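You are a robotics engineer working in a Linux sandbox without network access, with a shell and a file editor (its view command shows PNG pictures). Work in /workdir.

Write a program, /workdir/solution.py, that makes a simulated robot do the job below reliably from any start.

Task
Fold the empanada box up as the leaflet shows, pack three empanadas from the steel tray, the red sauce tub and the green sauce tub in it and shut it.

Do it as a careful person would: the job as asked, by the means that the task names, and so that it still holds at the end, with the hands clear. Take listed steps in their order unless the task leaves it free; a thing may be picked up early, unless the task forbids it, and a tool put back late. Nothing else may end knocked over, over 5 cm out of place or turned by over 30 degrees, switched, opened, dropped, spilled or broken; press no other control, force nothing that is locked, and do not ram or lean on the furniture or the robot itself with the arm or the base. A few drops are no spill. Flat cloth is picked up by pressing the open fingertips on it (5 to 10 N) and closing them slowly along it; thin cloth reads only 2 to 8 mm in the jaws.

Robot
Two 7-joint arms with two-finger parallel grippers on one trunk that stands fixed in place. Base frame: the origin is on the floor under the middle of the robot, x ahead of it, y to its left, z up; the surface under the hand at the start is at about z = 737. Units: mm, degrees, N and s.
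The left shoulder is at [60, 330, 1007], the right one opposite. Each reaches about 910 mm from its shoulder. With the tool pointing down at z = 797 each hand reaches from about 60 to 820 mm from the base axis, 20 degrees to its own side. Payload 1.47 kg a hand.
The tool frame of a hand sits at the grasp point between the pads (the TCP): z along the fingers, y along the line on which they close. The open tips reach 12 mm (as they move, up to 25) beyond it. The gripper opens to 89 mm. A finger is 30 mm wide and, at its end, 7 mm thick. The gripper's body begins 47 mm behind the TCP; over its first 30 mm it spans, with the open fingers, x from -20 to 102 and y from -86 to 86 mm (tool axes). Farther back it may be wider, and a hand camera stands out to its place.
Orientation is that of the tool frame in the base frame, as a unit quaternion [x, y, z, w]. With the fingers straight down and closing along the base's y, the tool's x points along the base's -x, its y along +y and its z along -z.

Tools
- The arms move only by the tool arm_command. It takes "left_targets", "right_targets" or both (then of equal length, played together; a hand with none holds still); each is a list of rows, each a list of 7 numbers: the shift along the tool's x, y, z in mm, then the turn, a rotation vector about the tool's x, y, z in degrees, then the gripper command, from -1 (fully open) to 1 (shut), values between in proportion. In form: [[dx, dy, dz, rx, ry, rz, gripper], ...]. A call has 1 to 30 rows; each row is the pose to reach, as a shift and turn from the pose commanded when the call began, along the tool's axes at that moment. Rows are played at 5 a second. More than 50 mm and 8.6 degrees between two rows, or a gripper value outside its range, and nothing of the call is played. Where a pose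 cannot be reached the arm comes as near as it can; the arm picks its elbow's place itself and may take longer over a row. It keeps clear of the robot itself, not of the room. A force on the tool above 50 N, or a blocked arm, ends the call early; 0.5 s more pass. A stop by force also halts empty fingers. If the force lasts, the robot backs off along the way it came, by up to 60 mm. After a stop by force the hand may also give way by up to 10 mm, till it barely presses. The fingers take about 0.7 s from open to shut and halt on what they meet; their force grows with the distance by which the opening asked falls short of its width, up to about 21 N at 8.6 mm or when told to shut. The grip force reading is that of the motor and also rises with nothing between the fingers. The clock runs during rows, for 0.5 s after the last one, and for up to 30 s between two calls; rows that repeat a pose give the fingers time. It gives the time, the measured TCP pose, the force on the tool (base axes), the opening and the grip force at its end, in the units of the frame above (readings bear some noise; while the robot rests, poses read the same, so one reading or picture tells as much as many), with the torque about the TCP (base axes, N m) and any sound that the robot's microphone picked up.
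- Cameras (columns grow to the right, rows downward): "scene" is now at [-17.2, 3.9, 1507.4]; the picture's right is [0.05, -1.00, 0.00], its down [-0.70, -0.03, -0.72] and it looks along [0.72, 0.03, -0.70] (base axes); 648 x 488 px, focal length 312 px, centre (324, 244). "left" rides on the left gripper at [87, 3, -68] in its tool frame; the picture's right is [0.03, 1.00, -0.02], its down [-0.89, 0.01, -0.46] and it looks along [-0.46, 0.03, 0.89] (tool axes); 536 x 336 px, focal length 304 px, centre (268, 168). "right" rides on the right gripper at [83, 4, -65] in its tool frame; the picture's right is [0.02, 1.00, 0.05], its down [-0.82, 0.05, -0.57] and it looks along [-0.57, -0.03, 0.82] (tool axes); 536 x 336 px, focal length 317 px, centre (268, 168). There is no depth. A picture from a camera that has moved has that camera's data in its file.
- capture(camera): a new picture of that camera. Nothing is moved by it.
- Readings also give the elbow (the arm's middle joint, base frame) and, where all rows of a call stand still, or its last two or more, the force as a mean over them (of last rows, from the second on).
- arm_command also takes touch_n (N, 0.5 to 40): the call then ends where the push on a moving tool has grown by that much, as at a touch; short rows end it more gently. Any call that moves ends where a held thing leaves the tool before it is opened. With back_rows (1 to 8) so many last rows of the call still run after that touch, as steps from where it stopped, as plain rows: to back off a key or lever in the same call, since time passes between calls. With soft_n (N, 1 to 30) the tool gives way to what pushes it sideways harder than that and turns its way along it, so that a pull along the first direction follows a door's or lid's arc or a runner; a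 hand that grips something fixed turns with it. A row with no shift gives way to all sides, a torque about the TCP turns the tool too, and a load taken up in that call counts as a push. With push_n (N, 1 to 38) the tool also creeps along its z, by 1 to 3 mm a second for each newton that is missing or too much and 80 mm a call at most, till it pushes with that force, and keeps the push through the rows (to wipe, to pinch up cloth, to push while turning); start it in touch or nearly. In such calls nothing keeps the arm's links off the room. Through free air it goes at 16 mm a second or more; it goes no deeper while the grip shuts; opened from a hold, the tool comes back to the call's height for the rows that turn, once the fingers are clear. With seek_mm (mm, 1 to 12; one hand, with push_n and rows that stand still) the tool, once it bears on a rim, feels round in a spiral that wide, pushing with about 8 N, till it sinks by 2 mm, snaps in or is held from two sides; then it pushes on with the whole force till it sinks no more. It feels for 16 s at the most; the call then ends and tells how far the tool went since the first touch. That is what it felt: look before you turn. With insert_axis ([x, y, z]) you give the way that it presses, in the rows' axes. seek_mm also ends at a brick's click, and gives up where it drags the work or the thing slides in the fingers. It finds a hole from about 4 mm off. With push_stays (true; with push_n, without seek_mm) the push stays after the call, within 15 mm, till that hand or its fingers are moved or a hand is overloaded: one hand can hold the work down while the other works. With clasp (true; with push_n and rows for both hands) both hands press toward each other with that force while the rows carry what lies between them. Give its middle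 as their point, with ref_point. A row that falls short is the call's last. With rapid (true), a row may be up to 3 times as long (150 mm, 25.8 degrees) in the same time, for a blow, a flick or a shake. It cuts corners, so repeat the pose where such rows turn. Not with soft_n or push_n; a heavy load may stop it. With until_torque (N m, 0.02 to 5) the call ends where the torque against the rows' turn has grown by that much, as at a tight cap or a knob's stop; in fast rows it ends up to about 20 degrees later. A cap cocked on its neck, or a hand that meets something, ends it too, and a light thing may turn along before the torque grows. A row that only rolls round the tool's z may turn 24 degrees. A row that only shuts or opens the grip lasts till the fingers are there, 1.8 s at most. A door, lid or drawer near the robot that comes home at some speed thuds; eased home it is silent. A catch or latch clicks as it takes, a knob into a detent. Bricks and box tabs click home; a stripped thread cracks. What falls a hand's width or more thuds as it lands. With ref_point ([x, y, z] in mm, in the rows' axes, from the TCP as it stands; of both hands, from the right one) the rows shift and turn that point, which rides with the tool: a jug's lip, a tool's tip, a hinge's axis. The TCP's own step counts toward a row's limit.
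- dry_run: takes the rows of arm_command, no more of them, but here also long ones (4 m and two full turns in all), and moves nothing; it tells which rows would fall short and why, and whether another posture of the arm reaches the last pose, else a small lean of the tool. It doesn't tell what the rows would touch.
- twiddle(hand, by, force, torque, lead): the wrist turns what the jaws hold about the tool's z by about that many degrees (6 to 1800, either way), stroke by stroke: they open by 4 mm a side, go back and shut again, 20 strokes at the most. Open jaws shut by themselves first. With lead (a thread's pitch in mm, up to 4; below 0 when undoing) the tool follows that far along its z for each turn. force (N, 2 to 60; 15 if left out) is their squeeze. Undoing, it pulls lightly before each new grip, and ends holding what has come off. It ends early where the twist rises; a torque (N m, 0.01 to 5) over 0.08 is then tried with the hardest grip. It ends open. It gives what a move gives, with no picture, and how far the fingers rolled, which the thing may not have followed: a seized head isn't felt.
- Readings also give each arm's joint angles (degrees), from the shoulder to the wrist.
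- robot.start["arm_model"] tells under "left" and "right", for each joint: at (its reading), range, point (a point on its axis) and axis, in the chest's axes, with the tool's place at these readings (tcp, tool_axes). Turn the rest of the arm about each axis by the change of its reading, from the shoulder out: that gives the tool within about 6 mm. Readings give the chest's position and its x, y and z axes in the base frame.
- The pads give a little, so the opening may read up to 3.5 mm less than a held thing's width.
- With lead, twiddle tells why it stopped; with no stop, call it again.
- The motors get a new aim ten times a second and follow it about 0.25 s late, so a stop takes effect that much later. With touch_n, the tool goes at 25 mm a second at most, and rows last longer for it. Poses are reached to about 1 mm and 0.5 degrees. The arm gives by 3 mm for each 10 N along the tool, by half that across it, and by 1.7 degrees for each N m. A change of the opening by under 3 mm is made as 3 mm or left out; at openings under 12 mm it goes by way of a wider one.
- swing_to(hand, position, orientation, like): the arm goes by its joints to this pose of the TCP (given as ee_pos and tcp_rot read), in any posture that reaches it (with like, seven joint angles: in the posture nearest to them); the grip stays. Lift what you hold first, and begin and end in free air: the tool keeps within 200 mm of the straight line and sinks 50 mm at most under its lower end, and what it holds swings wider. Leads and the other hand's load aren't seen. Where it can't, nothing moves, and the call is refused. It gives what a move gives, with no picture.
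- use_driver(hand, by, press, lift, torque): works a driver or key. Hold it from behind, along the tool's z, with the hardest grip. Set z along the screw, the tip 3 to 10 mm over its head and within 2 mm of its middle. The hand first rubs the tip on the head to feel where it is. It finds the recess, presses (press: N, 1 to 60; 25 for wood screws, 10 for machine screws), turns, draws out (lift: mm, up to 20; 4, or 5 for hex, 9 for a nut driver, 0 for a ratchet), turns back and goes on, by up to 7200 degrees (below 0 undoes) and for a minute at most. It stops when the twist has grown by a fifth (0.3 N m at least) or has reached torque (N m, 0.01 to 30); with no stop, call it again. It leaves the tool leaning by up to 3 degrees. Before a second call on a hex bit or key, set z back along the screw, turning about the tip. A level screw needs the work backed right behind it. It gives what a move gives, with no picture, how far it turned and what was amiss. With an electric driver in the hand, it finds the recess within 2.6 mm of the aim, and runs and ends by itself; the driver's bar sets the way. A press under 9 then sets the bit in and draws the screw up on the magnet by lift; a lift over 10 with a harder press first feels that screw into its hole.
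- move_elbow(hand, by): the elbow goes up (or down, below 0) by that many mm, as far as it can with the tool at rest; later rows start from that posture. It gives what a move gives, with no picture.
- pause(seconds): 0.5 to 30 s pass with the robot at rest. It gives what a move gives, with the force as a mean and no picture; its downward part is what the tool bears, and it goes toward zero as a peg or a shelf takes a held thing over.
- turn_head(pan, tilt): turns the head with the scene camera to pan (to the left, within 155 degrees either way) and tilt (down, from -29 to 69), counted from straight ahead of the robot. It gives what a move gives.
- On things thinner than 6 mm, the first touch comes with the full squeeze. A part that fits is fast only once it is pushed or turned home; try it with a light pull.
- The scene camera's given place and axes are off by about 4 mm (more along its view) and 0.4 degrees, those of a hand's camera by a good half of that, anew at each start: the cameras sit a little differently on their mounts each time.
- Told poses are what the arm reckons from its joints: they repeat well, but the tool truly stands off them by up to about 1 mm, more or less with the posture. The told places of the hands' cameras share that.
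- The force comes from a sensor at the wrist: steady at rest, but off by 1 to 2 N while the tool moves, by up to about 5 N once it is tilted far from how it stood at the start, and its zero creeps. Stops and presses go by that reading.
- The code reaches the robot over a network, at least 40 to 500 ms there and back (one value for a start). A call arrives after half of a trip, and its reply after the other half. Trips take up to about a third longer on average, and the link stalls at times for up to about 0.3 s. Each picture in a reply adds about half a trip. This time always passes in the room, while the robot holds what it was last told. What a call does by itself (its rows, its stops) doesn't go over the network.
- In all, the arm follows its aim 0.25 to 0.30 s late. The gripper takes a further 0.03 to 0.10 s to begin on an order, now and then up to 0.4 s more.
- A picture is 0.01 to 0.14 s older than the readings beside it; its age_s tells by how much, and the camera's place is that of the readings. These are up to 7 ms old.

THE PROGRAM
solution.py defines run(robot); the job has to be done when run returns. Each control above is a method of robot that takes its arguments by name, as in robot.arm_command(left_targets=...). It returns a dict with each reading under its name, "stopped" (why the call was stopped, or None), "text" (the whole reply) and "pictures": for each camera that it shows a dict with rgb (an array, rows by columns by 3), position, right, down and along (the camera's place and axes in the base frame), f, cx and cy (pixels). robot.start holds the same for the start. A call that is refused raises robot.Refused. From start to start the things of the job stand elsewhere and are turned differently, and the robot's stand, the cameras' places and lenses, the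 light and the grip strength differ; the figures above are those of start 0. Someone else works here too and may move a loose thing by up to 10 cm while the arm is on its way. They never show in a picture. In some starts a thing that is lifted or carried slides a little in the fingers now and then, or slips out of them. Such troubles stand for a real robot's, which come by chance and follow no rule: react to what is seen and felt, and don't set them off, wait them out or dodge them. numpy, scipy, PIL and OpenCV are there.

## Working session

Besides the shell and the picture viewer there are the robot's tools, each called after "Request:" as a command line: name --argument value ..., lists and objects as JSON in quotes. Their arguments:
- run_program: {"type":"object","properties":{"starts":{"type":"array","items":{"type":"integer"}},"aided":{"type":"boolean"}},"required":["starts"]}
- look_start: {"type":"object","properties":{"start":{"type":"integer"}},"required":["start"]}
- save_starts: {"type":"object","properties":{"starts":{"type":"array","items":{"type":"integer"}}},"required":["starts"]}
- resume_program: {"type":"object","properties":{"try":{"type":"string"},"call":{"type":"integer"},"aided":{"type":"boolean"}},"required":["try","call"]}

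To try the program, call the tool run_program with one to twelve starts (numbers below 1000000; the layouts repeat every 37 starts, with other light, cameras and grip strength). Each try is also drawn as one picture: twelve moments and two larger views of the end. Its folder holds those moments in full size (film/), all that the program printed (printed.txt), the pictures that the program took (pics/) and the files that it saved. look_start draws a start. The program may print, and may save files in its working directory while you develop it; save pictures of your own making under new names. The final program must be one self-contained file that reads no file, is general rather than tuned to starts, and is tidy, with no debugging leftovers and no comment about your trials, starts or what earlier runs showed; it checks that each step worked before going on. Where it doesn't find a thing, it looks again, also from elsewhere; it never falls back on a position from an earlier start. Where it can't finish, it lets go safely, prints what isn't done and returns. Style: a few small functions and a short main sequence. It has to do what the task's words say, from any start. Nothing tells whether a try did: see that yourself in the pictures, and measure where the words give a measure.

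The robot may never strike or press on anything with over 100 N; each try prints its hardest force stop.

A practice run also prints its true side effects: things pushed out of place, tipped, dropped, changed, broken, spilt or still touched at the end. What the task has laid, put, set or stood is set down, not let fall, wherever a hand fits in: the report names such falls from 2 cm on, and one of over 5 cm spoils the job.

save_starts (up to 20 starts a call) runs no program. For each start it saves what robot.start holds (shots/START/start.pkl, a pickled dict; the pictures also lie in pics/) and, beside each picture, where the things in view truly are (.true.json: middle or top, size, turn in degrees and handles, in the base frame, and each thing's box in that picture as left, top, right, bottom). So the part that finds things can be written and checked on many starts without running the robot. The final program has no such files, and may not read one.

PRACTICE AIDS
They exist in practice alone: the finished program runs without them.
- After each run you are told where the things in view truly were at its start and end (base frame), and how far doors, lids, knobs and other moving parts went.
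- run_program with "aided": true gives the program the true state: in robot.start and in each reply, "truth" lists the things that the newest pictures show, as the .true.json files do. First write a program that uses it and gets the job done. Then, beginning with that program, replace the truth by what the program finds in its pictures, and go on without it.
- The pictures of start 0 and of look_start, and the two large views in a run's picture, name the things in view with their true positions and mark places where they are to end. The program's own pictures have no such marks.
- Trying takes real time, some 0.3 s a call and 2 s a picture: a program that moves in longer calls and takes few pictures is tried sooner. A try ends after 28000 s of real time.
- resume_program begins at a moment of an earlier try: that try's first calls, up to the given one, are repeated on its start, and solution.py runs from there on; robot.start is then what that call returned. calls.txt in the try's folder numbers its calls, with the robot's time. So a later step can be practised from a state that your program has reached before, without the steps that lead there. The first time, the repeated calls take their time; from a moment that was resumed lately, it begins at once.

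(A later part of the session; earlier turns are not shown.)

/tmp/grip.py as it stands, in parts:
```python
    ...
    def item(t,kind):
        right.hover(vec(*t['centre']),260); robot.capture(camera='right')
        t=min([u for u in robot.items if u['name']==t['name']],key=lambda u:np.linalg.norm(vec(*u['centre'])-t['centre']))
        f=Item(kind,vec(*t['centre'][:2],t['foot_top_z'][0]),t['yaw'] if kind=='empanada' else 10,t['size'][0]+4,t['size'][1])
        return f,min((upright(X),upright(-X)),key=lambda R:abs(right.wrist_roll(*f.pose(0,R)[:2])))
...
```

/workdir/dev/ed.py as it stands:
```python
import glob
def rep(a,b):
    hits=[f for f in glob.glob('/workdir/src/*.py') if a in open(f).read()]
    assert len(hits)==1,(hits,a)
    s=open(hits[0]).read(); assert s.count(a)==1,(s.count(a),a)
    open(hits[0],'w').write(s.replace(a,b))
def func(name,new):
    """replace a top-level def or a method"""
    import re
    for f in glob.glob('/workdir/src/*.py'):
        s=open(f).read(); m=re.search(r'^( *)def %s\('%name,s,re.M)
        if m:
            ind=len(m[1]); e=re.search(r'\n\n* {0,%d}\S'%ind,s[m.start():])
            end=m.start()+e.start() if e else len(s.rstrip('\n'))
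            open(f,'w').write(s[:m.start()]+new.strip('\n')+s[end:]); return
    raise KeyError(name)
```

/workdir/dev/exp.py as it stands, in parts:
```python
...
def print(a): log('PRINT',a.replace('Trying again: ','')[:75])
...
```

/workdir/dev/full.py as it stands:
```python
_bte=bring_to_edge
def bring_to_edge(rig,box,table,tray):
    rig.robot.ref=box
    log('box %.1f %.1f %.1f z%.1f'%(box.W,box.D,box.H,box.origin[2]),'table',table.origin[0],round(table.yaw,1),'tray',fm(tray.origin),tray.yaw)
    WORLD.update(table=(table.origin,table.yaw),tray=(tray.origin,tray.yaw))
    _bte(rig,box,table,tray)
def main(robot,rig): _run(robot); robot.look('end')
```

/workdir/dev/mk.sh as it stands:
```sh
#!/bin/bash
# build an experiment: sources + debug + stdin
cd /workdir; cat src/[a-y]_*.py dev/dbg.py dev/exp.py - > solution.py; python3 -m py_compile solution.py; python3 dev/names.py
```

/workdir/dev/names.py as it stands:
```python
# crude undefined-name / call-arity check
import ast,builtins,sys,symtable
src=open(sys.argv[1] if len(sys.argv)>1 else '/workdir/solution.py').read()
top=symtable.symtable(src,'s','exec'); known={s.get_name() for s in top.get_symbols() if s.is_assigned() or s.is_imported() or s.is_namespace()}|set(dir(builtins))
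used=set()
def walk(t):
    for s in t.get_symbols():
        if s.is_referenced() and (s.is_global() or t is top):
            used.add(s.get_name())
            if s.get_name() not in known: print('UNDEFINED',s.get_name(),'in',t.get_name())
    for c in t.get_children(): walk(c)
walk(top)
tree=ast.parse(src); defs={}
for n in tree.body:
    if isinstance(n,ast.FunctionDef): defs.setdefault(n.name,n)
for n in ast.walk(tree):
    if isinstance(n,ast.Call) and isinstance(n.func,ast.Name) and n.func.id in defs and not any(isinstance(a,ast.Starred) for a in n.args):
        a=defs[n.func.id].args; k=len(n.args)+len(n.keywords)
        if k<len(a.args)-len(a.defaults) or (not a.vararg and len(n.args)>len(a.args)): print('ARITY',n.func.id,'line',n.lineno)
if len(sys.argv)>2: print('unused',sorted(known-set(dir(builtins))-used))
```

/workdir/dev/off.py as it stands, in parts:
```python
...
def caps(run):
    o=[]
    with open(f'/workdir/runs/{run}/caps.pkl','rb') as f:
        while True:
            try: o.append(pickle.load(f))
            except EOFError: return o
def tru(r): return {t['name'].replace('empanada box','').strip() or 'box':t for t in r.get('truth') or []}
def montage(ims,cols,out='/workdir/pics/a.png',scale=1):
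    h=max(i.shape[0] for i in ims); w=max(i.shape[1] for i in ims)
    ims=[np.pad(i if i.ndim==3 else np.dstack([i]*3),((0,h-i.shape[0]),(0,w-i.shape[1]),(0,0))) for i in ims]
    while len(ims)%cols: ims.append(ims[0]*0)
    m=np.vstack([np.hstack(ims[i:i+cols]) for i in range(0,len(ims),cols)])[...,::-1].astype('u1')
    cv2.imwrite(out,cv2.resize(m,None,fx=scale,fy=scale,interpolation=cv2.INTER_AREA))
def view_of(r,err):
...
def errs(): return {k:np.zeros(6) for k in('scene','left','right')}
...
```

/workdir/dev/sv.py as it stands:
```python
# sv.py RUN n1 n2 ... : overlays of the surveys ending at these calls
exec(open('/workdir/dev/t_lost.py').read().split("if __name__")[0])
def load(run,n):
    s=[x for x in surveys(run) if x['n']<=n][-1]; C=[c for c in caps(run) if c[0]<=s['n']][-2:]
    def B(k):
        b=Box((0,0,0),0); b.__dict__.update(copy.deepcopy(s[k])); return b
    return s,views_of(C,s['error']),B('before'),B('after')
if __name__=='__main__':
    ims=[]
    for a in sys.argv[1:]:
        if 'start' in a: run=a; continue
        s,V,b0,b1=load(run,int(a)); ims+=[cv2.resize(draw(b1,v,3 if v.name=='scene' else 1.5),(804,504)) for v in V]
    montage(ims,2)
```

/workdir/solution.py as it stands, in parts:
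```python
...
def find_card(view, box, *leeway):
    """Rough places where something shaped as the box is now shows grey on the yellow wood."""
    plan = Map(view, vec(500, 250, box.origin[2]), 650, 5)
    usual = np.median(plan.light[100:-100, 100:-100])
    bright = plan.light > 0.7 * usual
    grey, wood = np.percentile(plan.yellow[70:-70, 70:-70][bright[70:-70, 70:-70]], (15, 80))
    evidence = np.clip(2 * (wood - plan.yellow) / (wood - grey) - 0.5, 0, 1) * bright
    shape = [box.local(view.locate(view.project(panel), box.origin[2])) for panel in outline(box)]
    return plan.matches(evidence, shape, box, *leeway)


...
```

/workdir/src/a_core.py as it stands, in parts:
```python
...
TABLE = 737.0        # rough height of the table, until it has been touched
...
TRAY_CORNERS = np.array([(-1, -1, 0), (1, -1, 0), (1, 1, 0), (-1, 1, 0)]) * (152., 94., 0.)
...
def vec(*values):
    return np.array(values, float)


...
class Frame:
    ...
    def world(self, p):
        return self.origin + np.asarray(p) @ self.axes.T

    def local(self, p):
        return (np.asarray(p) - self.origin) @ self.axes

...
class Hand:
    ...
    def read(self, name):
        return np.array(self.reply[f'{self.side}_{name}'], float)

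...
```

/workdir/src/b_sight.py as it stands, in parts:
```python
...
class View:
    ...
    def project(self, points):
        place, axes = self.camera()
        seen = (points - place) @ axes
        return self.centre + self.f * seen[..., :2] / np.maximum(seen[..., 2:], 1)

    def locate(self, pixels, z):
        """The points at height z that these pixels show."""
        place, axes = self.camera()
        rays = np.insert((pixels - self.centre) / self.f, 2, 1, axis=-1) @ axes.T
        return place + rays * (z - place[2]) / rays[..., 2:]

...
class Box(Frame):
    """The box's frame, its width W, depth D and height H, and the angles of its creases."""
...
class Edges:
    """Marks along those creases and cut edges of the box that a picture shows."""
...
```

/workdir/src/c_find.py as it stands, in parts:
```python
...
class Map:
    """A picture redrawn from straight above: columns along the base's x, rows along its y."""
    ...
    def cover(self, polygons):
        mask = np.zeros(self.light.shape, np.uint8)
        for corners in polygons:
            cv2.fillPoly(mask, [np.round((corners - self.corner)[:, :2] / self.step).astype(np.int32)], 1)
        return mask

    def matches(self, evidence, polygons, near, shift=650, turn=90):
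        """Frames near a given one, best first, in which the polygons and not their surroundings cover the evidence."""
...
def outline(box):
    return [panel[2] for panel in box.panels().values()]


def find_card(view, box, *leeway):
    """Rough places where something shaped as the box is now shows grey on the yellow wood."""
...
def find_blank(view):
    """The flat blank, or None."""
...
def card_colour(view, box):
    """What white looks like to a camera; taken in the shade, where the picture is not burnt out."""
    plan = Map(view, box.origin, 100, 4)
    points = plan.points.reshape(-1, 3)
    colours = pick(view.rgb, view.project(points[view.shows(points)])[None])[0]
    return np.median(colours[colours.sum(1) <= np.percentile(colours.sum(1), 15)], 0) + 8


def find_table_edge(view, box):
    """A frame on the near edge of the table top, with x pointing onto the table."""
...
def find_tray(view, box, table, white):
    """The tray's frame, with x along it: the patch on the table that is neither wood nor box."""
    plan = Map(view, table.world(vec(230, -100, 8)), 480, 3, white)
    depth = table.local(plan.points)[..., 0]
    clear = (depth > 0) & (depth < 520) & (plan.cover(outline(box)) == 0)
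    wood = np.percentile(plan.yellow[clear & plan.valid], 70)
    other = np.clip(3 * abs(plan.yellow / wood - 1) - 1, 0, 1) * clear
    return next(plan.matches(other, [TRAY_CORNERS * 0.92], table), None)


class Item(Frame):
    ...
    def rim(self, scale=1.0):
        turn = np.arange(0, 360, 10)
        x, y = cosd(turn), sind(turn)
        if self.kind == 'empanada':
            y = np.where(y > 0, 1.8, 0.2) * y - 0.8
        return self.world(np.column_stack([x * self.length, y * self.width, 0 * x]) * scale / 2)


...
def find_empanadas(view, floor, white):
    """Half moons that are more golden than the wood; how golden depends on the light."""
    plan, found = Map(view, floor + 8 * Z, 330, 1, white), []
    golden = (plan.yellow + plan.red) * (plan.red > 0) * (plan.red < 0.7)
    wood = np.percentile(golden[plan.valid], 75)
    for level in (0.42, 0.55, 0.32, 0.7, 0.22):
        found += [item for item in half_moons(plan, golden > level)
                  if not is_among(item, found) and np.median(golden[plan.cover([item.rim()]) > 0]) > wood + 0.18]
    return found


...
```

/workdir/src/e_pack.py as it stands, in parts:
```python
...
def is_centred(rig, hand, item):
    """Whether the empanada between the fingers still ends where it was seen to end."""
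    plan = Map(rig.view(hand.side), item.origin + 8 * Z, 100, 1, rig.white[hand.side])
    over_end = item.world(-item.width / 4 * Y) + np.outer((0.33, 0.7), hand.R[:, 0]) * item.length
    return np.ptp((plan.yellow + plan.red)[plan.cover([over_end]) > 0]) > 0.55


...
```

```bash
cd /workdir && cat > dev/t_shots.py <<'E'
exec(open('/workdir/dev/off.py').read())
import json,os
def load(s):
    if s=='129r':
        r=caps('103_start129')[0][2]; T=tru(r)
    else:
        r=pickle.load(open(f'/workdir/shots/{s}/start.pkl','rb')); r['pictures']={'scene':r['pictures']['scene']}
        t=json.load(open(glob.glob(f'/workdir/shots/{s}/pics/*scene.true.json')[0])); T=tru(dict(truth=t if isinstance(t,list) else t['things']))
    return view_of(r,errs()),T
def job(s):
    v,T=load(s); t=T['box']; b=find_blank(v)
    eb=(99,99) if not b else (np.linalg.norm(v.locate(v.project(b.origin),t['foot_top_z'][0])[:2]-t['centre'][:2]),b.yaw-t['yaw'])
    box=Box((*t['centre'][:2],t['foot_top_z'][0]),t['yaw'],t['size'][0]/212)
    table=find_table_edge(v,box)
    try: w=card_colour(v,box)
    except Exception: v.arms=v.arms[:1]; w=card_colour(v,box)
    tray=find_tray(v,box,table,w); tt=T.get('steel tray')
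    et=(0,0) if not tt else (99,99) if not tray else (np.linalg.norm(tray.origin[:2]-tt['centre'][:2]),(tray.yaw-tt['yaw']+90)%180-90)
    return s,*eb,table.origin[0],table.yaw,*et
if __name__=='__main__':
    from multiprocessing import Pool
    cv2.setNumThreads(0)
    with Pool(2) as P: o=P.map(job,sys.argv[1:] or sorted(os.listdir('/workdir/shots'))+['129r'])
    lay=np.array([int(x[0].strip('r'))%37 for x in o]); a=np.array([x[1:] for x in o])
    for l in set(lay): a[lay==l,2:4]-=np.median(a[lay==l,2:4],0)
    print(np.percentile(abs(a),(50,95),axis=0))
    for x,r,l in zip(o,a,lay):
        if (abs(r)>(22,3,15,2,30,8)).any(): print(x[0],l,r)
E
export OMP_NUM_THREADS=1 OPENBLAS_NUM_THREADS=1; time python3 dev/t_shots.py 2>&1 | tail -30
```

```text
380 10 [  7.2  -0.    3.    0.3   7.9 -89.2]
382 12 [ 4.8  0.4 -2.  -0.2  5.1 88.4]
384 14 [  6.7   0.6   0.    0.2   3.5 -89.4]
386 16 [ 3.6  0.3 -4.   0.   3.4 87.4]
387 17 [  6.1   0.5   0.    0.   17.9 -89.4]
388 18 [  5.2  -0.1  -2.    0.    1.5 -89.2]
389 19 [ 1.4  0.  -2.   0.2  4.  88.2]
4 4 [  5.6   0.2   0.    0.    8.5 -88.8]
411 4 [  4.    0.2   0.    0.   10.7 -88.8]
412 5 [ 99.   99.   -4.    0.3 307.5  52. ]
413 6 [  5.7   0.1  -1.5  -0.1   1.8 -89.4]
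414 7 [ 11.7   0.    0.    0.   18.3 -89.6]
415 8 [ 1.7 -0.8 -0.5 -0.3  2.1 88.6]
416 9 [  3.1   0.1  -1.    0.1  13.3 -88.8]
417 10 [ 1.9 -0.2  0.  -0.1  5.  87.4]
419 12 [ 7.3  0.5 -8.   0.   7.3 88.6]
420 13 [ 2.4  0.1  0.   0.   4.1 88.6]
421 14 [  9.    0.1   0.   -0.2   8.1 -89.8]
422 15 [  2.6   0.    0.    0.    6.9 -86. ]
423 16 [  1.2   0.5   2.    0.2   7.3 -89.4]
425 18 [  4.1  -0.7   3.   -0.6   7.9 -89.8]
426 19 [  7.3  -0.4   1.   -0.4   5.  -89.4]
427 20 [  9.1   0.1   9.    0.2  18.1 -88.8]
428 21 [  0.3   0.3   0.    0.    5.5 -89. ]
429 22 [ 9.8 -0.2 -0.5  0.  11.1 88.4]
430 23 [  6.3  -0.5  -2.5   0.    3.9 -88.8]
5 5 [  4.3  -0.7   0.   -0.3   3.3 -89.6]
7 7 [  3.7   0.1  -3.    0.    6.3 -89.6]
8 8 [ 7.   0.3 -1.5  0.5  3.  89.4]
9 9 [ 3.7 -0.1 -2.  -0.1 16.7 88. ]
real	2m31.174s
user	4m42.825s
sys	0m6.430s
```

```bash
cd /workdir && sed -i "s/(tray.yaw-tt\['yaw'\]+90)%180-90/(tray.yaw-tt['yaw'])%180-90/" dev/t_shots.py; export OMP_NUM_THREADS=1 OPENBLAS_NUM_THREADS=1; python3 dev/t_shots.py 2>&1 | tail -30
```

```text
[[ 6.1  0.3  2.   0.2  6.8  0.8]
 [12.7  0.8  9.   0.4 17.2  3.6]]
153 5 [99.  99.   4.  -0.1  7.4  0.6]
231 9 [ 17.1   0.1  -1.    0.1 372.7  88.2]
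373 3 [ 20.3  -0.9 -16.   -0.4  25.4   0.4]
412 5 [ 99.   99.   -4.    0.3 307.5 -38. ]
```

```bash
cd /workdir && python3 - <<'E'
__name__='x'
exec(open('dev/t_shots.py').read())
ims=[]
for s in ('153','231','412'):
    v,T=load(s); t=T['box']; box=Box((*t['centre'][:2],t['foot_top_z'][0]),t['yaw'],t['size'][0]/212)
    table=find_table_edge(v,box); w=card_colour(v,box); tray=find_tray(v,box,table,w); print(s,w,T['steel tray']['centre'],[(f.origin,f.yaw) for f in find_card(v, Box((550, 250, TABLE), 0), 350)],t['centre'],t['yaw'],Edges(box,v).seen.sum())
    im=v.rgb.astype('u1'); cv2.polylines(im,[v.project(tray.world(TRAY_CORNERS)).astype(int)],True,(255,0,0)); ims.append(im[90:426,56:592])
montage(ims,3)
E
```

```text
153 [136.  141.  134.5] [494.0, 5.0, 739.0] [(array([415., 385., 737.]), np.float64(69.0)), (array([835., 340., 737.]), np.float64(-90.0))] [426.0, 419.0, 734.0] -11.0 105
231 [187.2 184.6 167.6] [468.0, -244.0, 754.0] [(array([475., 120., 737.]), np.float64(12.0)), (array([420., 260., 737.]), np.float64(0.0)), (array([580., 310., 737.]), np.float64(60.0)), (array([490., -30., 737.]), np.float64(-3.0))] [463.0, 118.0, 749.0] 13.0 311
412 [221.2 219.1 221.3] [494.0, 5.0, 739.0] [(array([390., 395., 737.]), np.float64(75.0))] [426.0, 419.0, 734.0] -11.0 144
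```

View /workdir/pics/a.png

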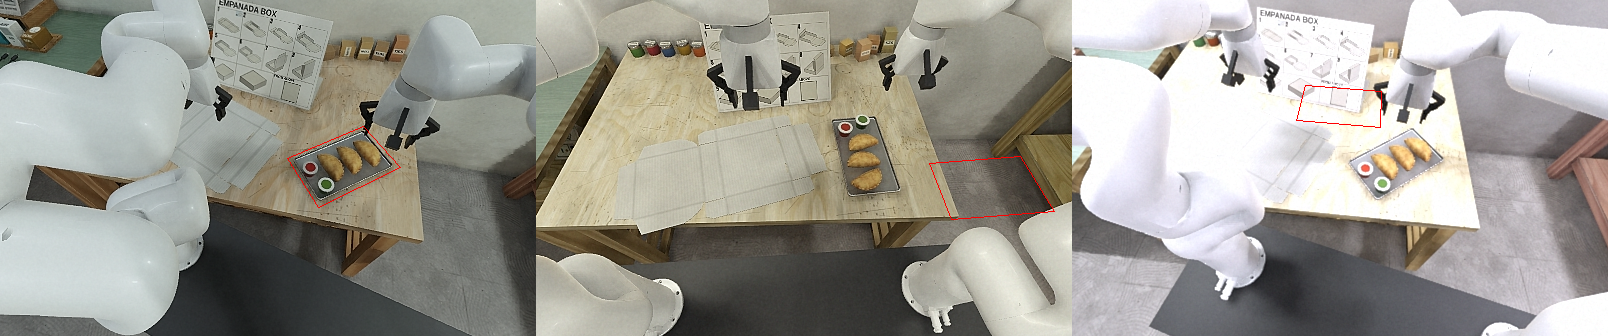

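```bash
cd /workdir && cat > /tmp/t.py <<'E'
__name__='x'
exec(open('dev/t_shots.py').read())
__name__='__main__'
def job(s):
    v,T=load(s); t=T['box']; box=Box((*t['centre'][:2],t['foot_top_z'][0]),t['yaw'],t['size'][0]/212)
    table=find_table_edge(v,box); v.arms=v.arms[:1]; white=card_colour(v,box); view=v
    plan = Map(view, table.world(vec(230, -100, 8)), 480, 3, white)
    depth = table.local(plan.points)[..., 0]
    clear = (depth > 0) & (depth < 520) & (plan.cover(outline(box)) == 0)
    wood = np.percentile(plan.yellow[clear & plan.valid], 70)
    other = np.clip(3 * abs(plan.yellow / wood - 1) - 1, 0, 1) * clear
    o=[]
    for k,f in enumerate(plan.matches(other, [TRAY_CORNERS * 0.92], table)):
        m=plan.cover([f.world(TRAY_CORNERS*.9)])>0
        o.append((int(s.strip('r')),k,np.linalg.norm(f.origin[:2]-T['steel tray']['centre'][:2]),100*(plan.yellow[m]>wood+.25).mean(),100*(plan.red[m]>.6).mean(),100*wood))
    return o
from multiprocessing import Pool
cv2.setNumThreads(0)
with Pool(2) as P: o=np.array(sum(P.map(job,sorted(os.listdir('/workdir/shots'))+['129r']),[]))
g=o[:,2]<35; print(g.sum(),(~g).sum()); print(np.percentile(o[g,1:],(0,5,50,100),axis=0)); print(np.percentile(o[~g,1:],(0,50,90,100),axis=0)); print(o[~g&(o[:,1]==0)])
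E
export OMP_NUM_THREADS=1 OPENBLAS_NUM_THREADS=1; python3 /tmp/t.py
```

```text
multiprocessing.pool.RemoteTraceback: 
"""
Traceback (most recent call last):
  File "/tmp/t.py", line 15, in job
    o.append((int(s.strip('r')),k,np.linalg.norm(f.origin[:2]-T['steel tray']['centre'][:2]),100*(plan.yellow[m]>wood+.25).mean(),100*(plan.red[m]>.6).mean(),100*wood))
                                                              ~^^^^^^^^^^^^^^
KeyError: 'steel tray'
"""

The above exception was the direct cause of the following exception:

Traceback (most recent call last):
  File "/tmp/t.py", line 19, in <module>
    with Pool(2) as P: o=np.array(sum(P.map(job,sorted(os.listdir('/workdir/shots'))+['129r']),[]))
                                      ~~~~~^^^^^^^^^^^^^^^^^^^^^^^^^^^^^^^^^^^^^^^^^^^^^^^^^^^
KeyError: 'steel tray'
```

```bash
cd /workdir && sed -i "s/^    o=\[\]/    o=[]\n    if 'steel tray' not in T: return o/" /tmp/t.py; export OMP_NUM_THREADS=1 OPENBLAS_NUM_THREADS=1; python3 /tmp/t.py 2>&1 | tail -20
```

```text
149 461
[[ 0.   1.3  1.1  0.1 10.1]
 [ 0.   2.9 18.4  0.3 12. ]
 [ 0.   7.4 28.4  0.9 17.1]
 [ 1.  26.  36.3  1.7 31.8]]
[[  0.  219.9   0.    0.    4.4]
 [  2.  381.4   0.    0.   17. ]
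 [  4.  506.    0.    0.   23.1]
 [  6.  647.5   0.3   0.   31.8]]
[[188.    0.  590.4   0.    0.   19.7]
 [231.    0.  372.7   0.    0.   14.3]
 [412.    0.  307.5   0.    0.    4.4]]
```

```bash
cd /workdir && python3 - <<'E'
exec(open('dev/ed.py').read())
rep("""    return next(plan.matches(other, [TRAY_CORNERS * 0.92], table), None)
""","""    for tray in plan.matches(other, [TRAY_CORNERS * 0.92], table):
        if np.mean(plan.yellow[plan.cover([tray.world(TRAY_CORNERS * 0.92)])] > wood + 0.22) > 0.01:
            return tray
    return None
""")
rep('''the patch on the table that is neither wood nor box."""''','''a patch on the table that is neither wood nor box and holds food."""''')
rep("        return mask\n\n    def matches","        return mask > 0\n\n    def matches")
rep("(plan.cover(outline(box)) == 0)","~plan.cover(outline(box))")
rep("golden[plan.cover([item.rim()]) > 0]","golden[plan.cover([item.rim()])]")
rep("[plan.cover([over_end]) > 0]","[plan.cover([over_end])]")
E
export OMP_NUM_THREADS=1 OPENBLAS_NUM_THREADS=1; python3 dev/t_shots.py 188 231 412 129r 342 161 305 376 297 2>&1 | tail; cat dev/t_food.py; cat dev/light.py | head -30
```

```text
[[10.6  0.3  0.   0.   9.5  1.2]
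 [66.2 59.6  5.4  0.1 69.8 61.1]]
412 5 [99. 99.  0.  0. 99. 99.]
exec(open('/workdir/dev/sv.py').read().split("if __name__=='__main__':\n    ims")[0])
def samples(runs):
    for run in runs:
        S=surveys(run); C=caps(run)
        first=min([s['n0'] for s in S if s['args'][:2]==(15,330)],default=1e9)
        for n,_,r in C:
            k=list(r['pictures'])[0]
            if n>first and k!='scene' and r.get('truth'):
                s=[x for x in S if x['n0']<=n][-1]
                if s['args'][:2]!=(15,330): continue
                box=Box((0,0,0),0); box.__dict__.update(s['after'])
                yield run,n,view_of(r,s['error']),box,s['white'][k],r['truth']
def score(runs,kind='empanada'):
    bad=[]; E=[]; N=0
    for run,n,v,box,white,T in samples(runs):
        floor=v.locate(v.centre,box.origin[2]+3)
        found=find_empanadas(v,floor,white) if kind=='empanada' else list(find_tubs(v,floor,white))
        T=[t for t in T if kind in t['name'] and 'box' not in t['name']]
        for t in T:
            c=vec(*t['centre']); it=Item('tub',c-8*Z,t['yaw'],*t['size'][:2]); l=box.local(c); eye=box.local(v.camera()[0])
            inside=is_inside(box,it)
            if not v.shows(it.rim()).all() or l[2]>30 or inside!=(abs(eye[1])<box.D/2): continue
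            N+=1; m=[f for f in found if distance(f,it)<12]
            if not m: bad.append((run,n,v,floor,white))
            else: E.append([*m[0].local(c)[:2],m[0].length-t['size'][0],m[0].width-t['size'][1],wrap(m[0].yaw-t['yaw'])*(kind=='empanada')])
        for f in found:
            if all(np.linalg.norm(f.origin[:2]-t['centre'][:2])>40 for t in T): print('FALSE',run,n,f.length,f.width)
    E=np.array(E); print(kind,N,'missed',[(b[0][-2:],b[1]) for b in bad]); print('mean',E.mean(0),'sd',E.std(0),'max',abs(E).max(0))
    return bad
RUNS=['069_start8']+['070_start%d'%k for k in(1,3,4,6,7)]
exec(open('/workdir/dev/off.py').read())
import json,os
R=[]
for d in sorted(glob.glob('shots/*'),key=lambda d:int(d[6:])):
    s=pickle.load(open(d+'/start.pkl','rb')); T=json.load(open(d+'/pics/000_scene.true.json'))
    T=T if isinstance(T,list) else T.get('things',T)
    t=[t for t in T if t['name']=='empanada box']
    if not t: continue
    t=t[0]; b=Box((*t['centre'][:2],t['foot_top_z'][0]),t['yaw'])
    pts=b.world([(x,y,2) for x in range(-130,131,10) for y in range(-130,320,10)])
    for k in ('scene','left','right'):
        v=View(s['pictures'][k],k,np.zeros(6),dict(left=s,right=s)); ok=v.shows(pts)
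        c=np.percentile(pick(v.rgb,v.project(pts[ok])[None])[0],60,axis=0) if ok.sum()>30 else np.full(3,np.nan)
        g=v.rgb[...,1]; noise=np.median(abs(g-cv2.blur(g,(3,3)))[g<245])
        R.append((int(d[6:]),k,*c,*np.median(v.rgb.reshape(-1,3),0),(v.rgb.min(2)>248).mean(),noise,v.f))
pickle.dump(R,open('dev/light.pkl','wb'))
for k in('scene','left','right'):
    A=np.array([[r[0],*r[2:]] for r in R if r[1]==k]); print(k,len(A))
    for name,x in (('cardG',A[:,2]),('medG',A[:,5]),('medB',A[:,6]),('r/b',np.log(A[:,4]/A[:,6])*100),('r/g',np.log(A[:,4]/A[:,5])*100),('burnt',A[:,7]*100),('noise',A[:,8]),('f',A[:,9])):
        o=np.argsort(np.nan_to_num(x,nan=np.nanmedian(x))); print(' ',name,np.nanpercentile(x,(0,5,25,50,75,95,100)),A[o[:3],0].astype(int),A[o[-5:],0].astype(int))
```

```bash
cd /workdir && python3 - <<'E'
exec(open('dev/ed.py').read())
rep("""    wood = np.percentile(plan.yellow[clear & plan.valid], 70)
    other = np.clip(3 * abs(plan.yellow / wood - 1) - 1, 0, 1) * clear
""","""    wood, light = [np.percentile(values[clear & plan.valid], 70) for values in (plan.yellow, plan.light)]
    unlike = np.maximum(3 * abs(plan.yellow - wood) / max(wood, 0.12), 6 * (1 - plan.light / light))
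    other = np.clip(unlike - 1, 0, 1) * clear
""")
rep("/ (wood - grey) - 0.5","/ (wood - grey + 0.005) - 0.5")
E
export OMP_NUM_THREADS=1 OPENBLAS_NUM_THREADS=1; python3 dev/t_shots.py 2>&1 | tail; dev/mk.sh < dev/full.py; python3 solution.py
```

```text
[[ 6.1  0.3  2.   0.2  7.2  1. ]
 [12.7  0.8  9.   0.4 21.   3.5]]
153 5 [99.  99.   4.  -0.1  5.5  0.6]
373 3 [ 20.2  -0.9 -16.   -0.4  26.5  -2.6]
412 5 [99.  99.  -4.   0.3 19.5  1. ]
```

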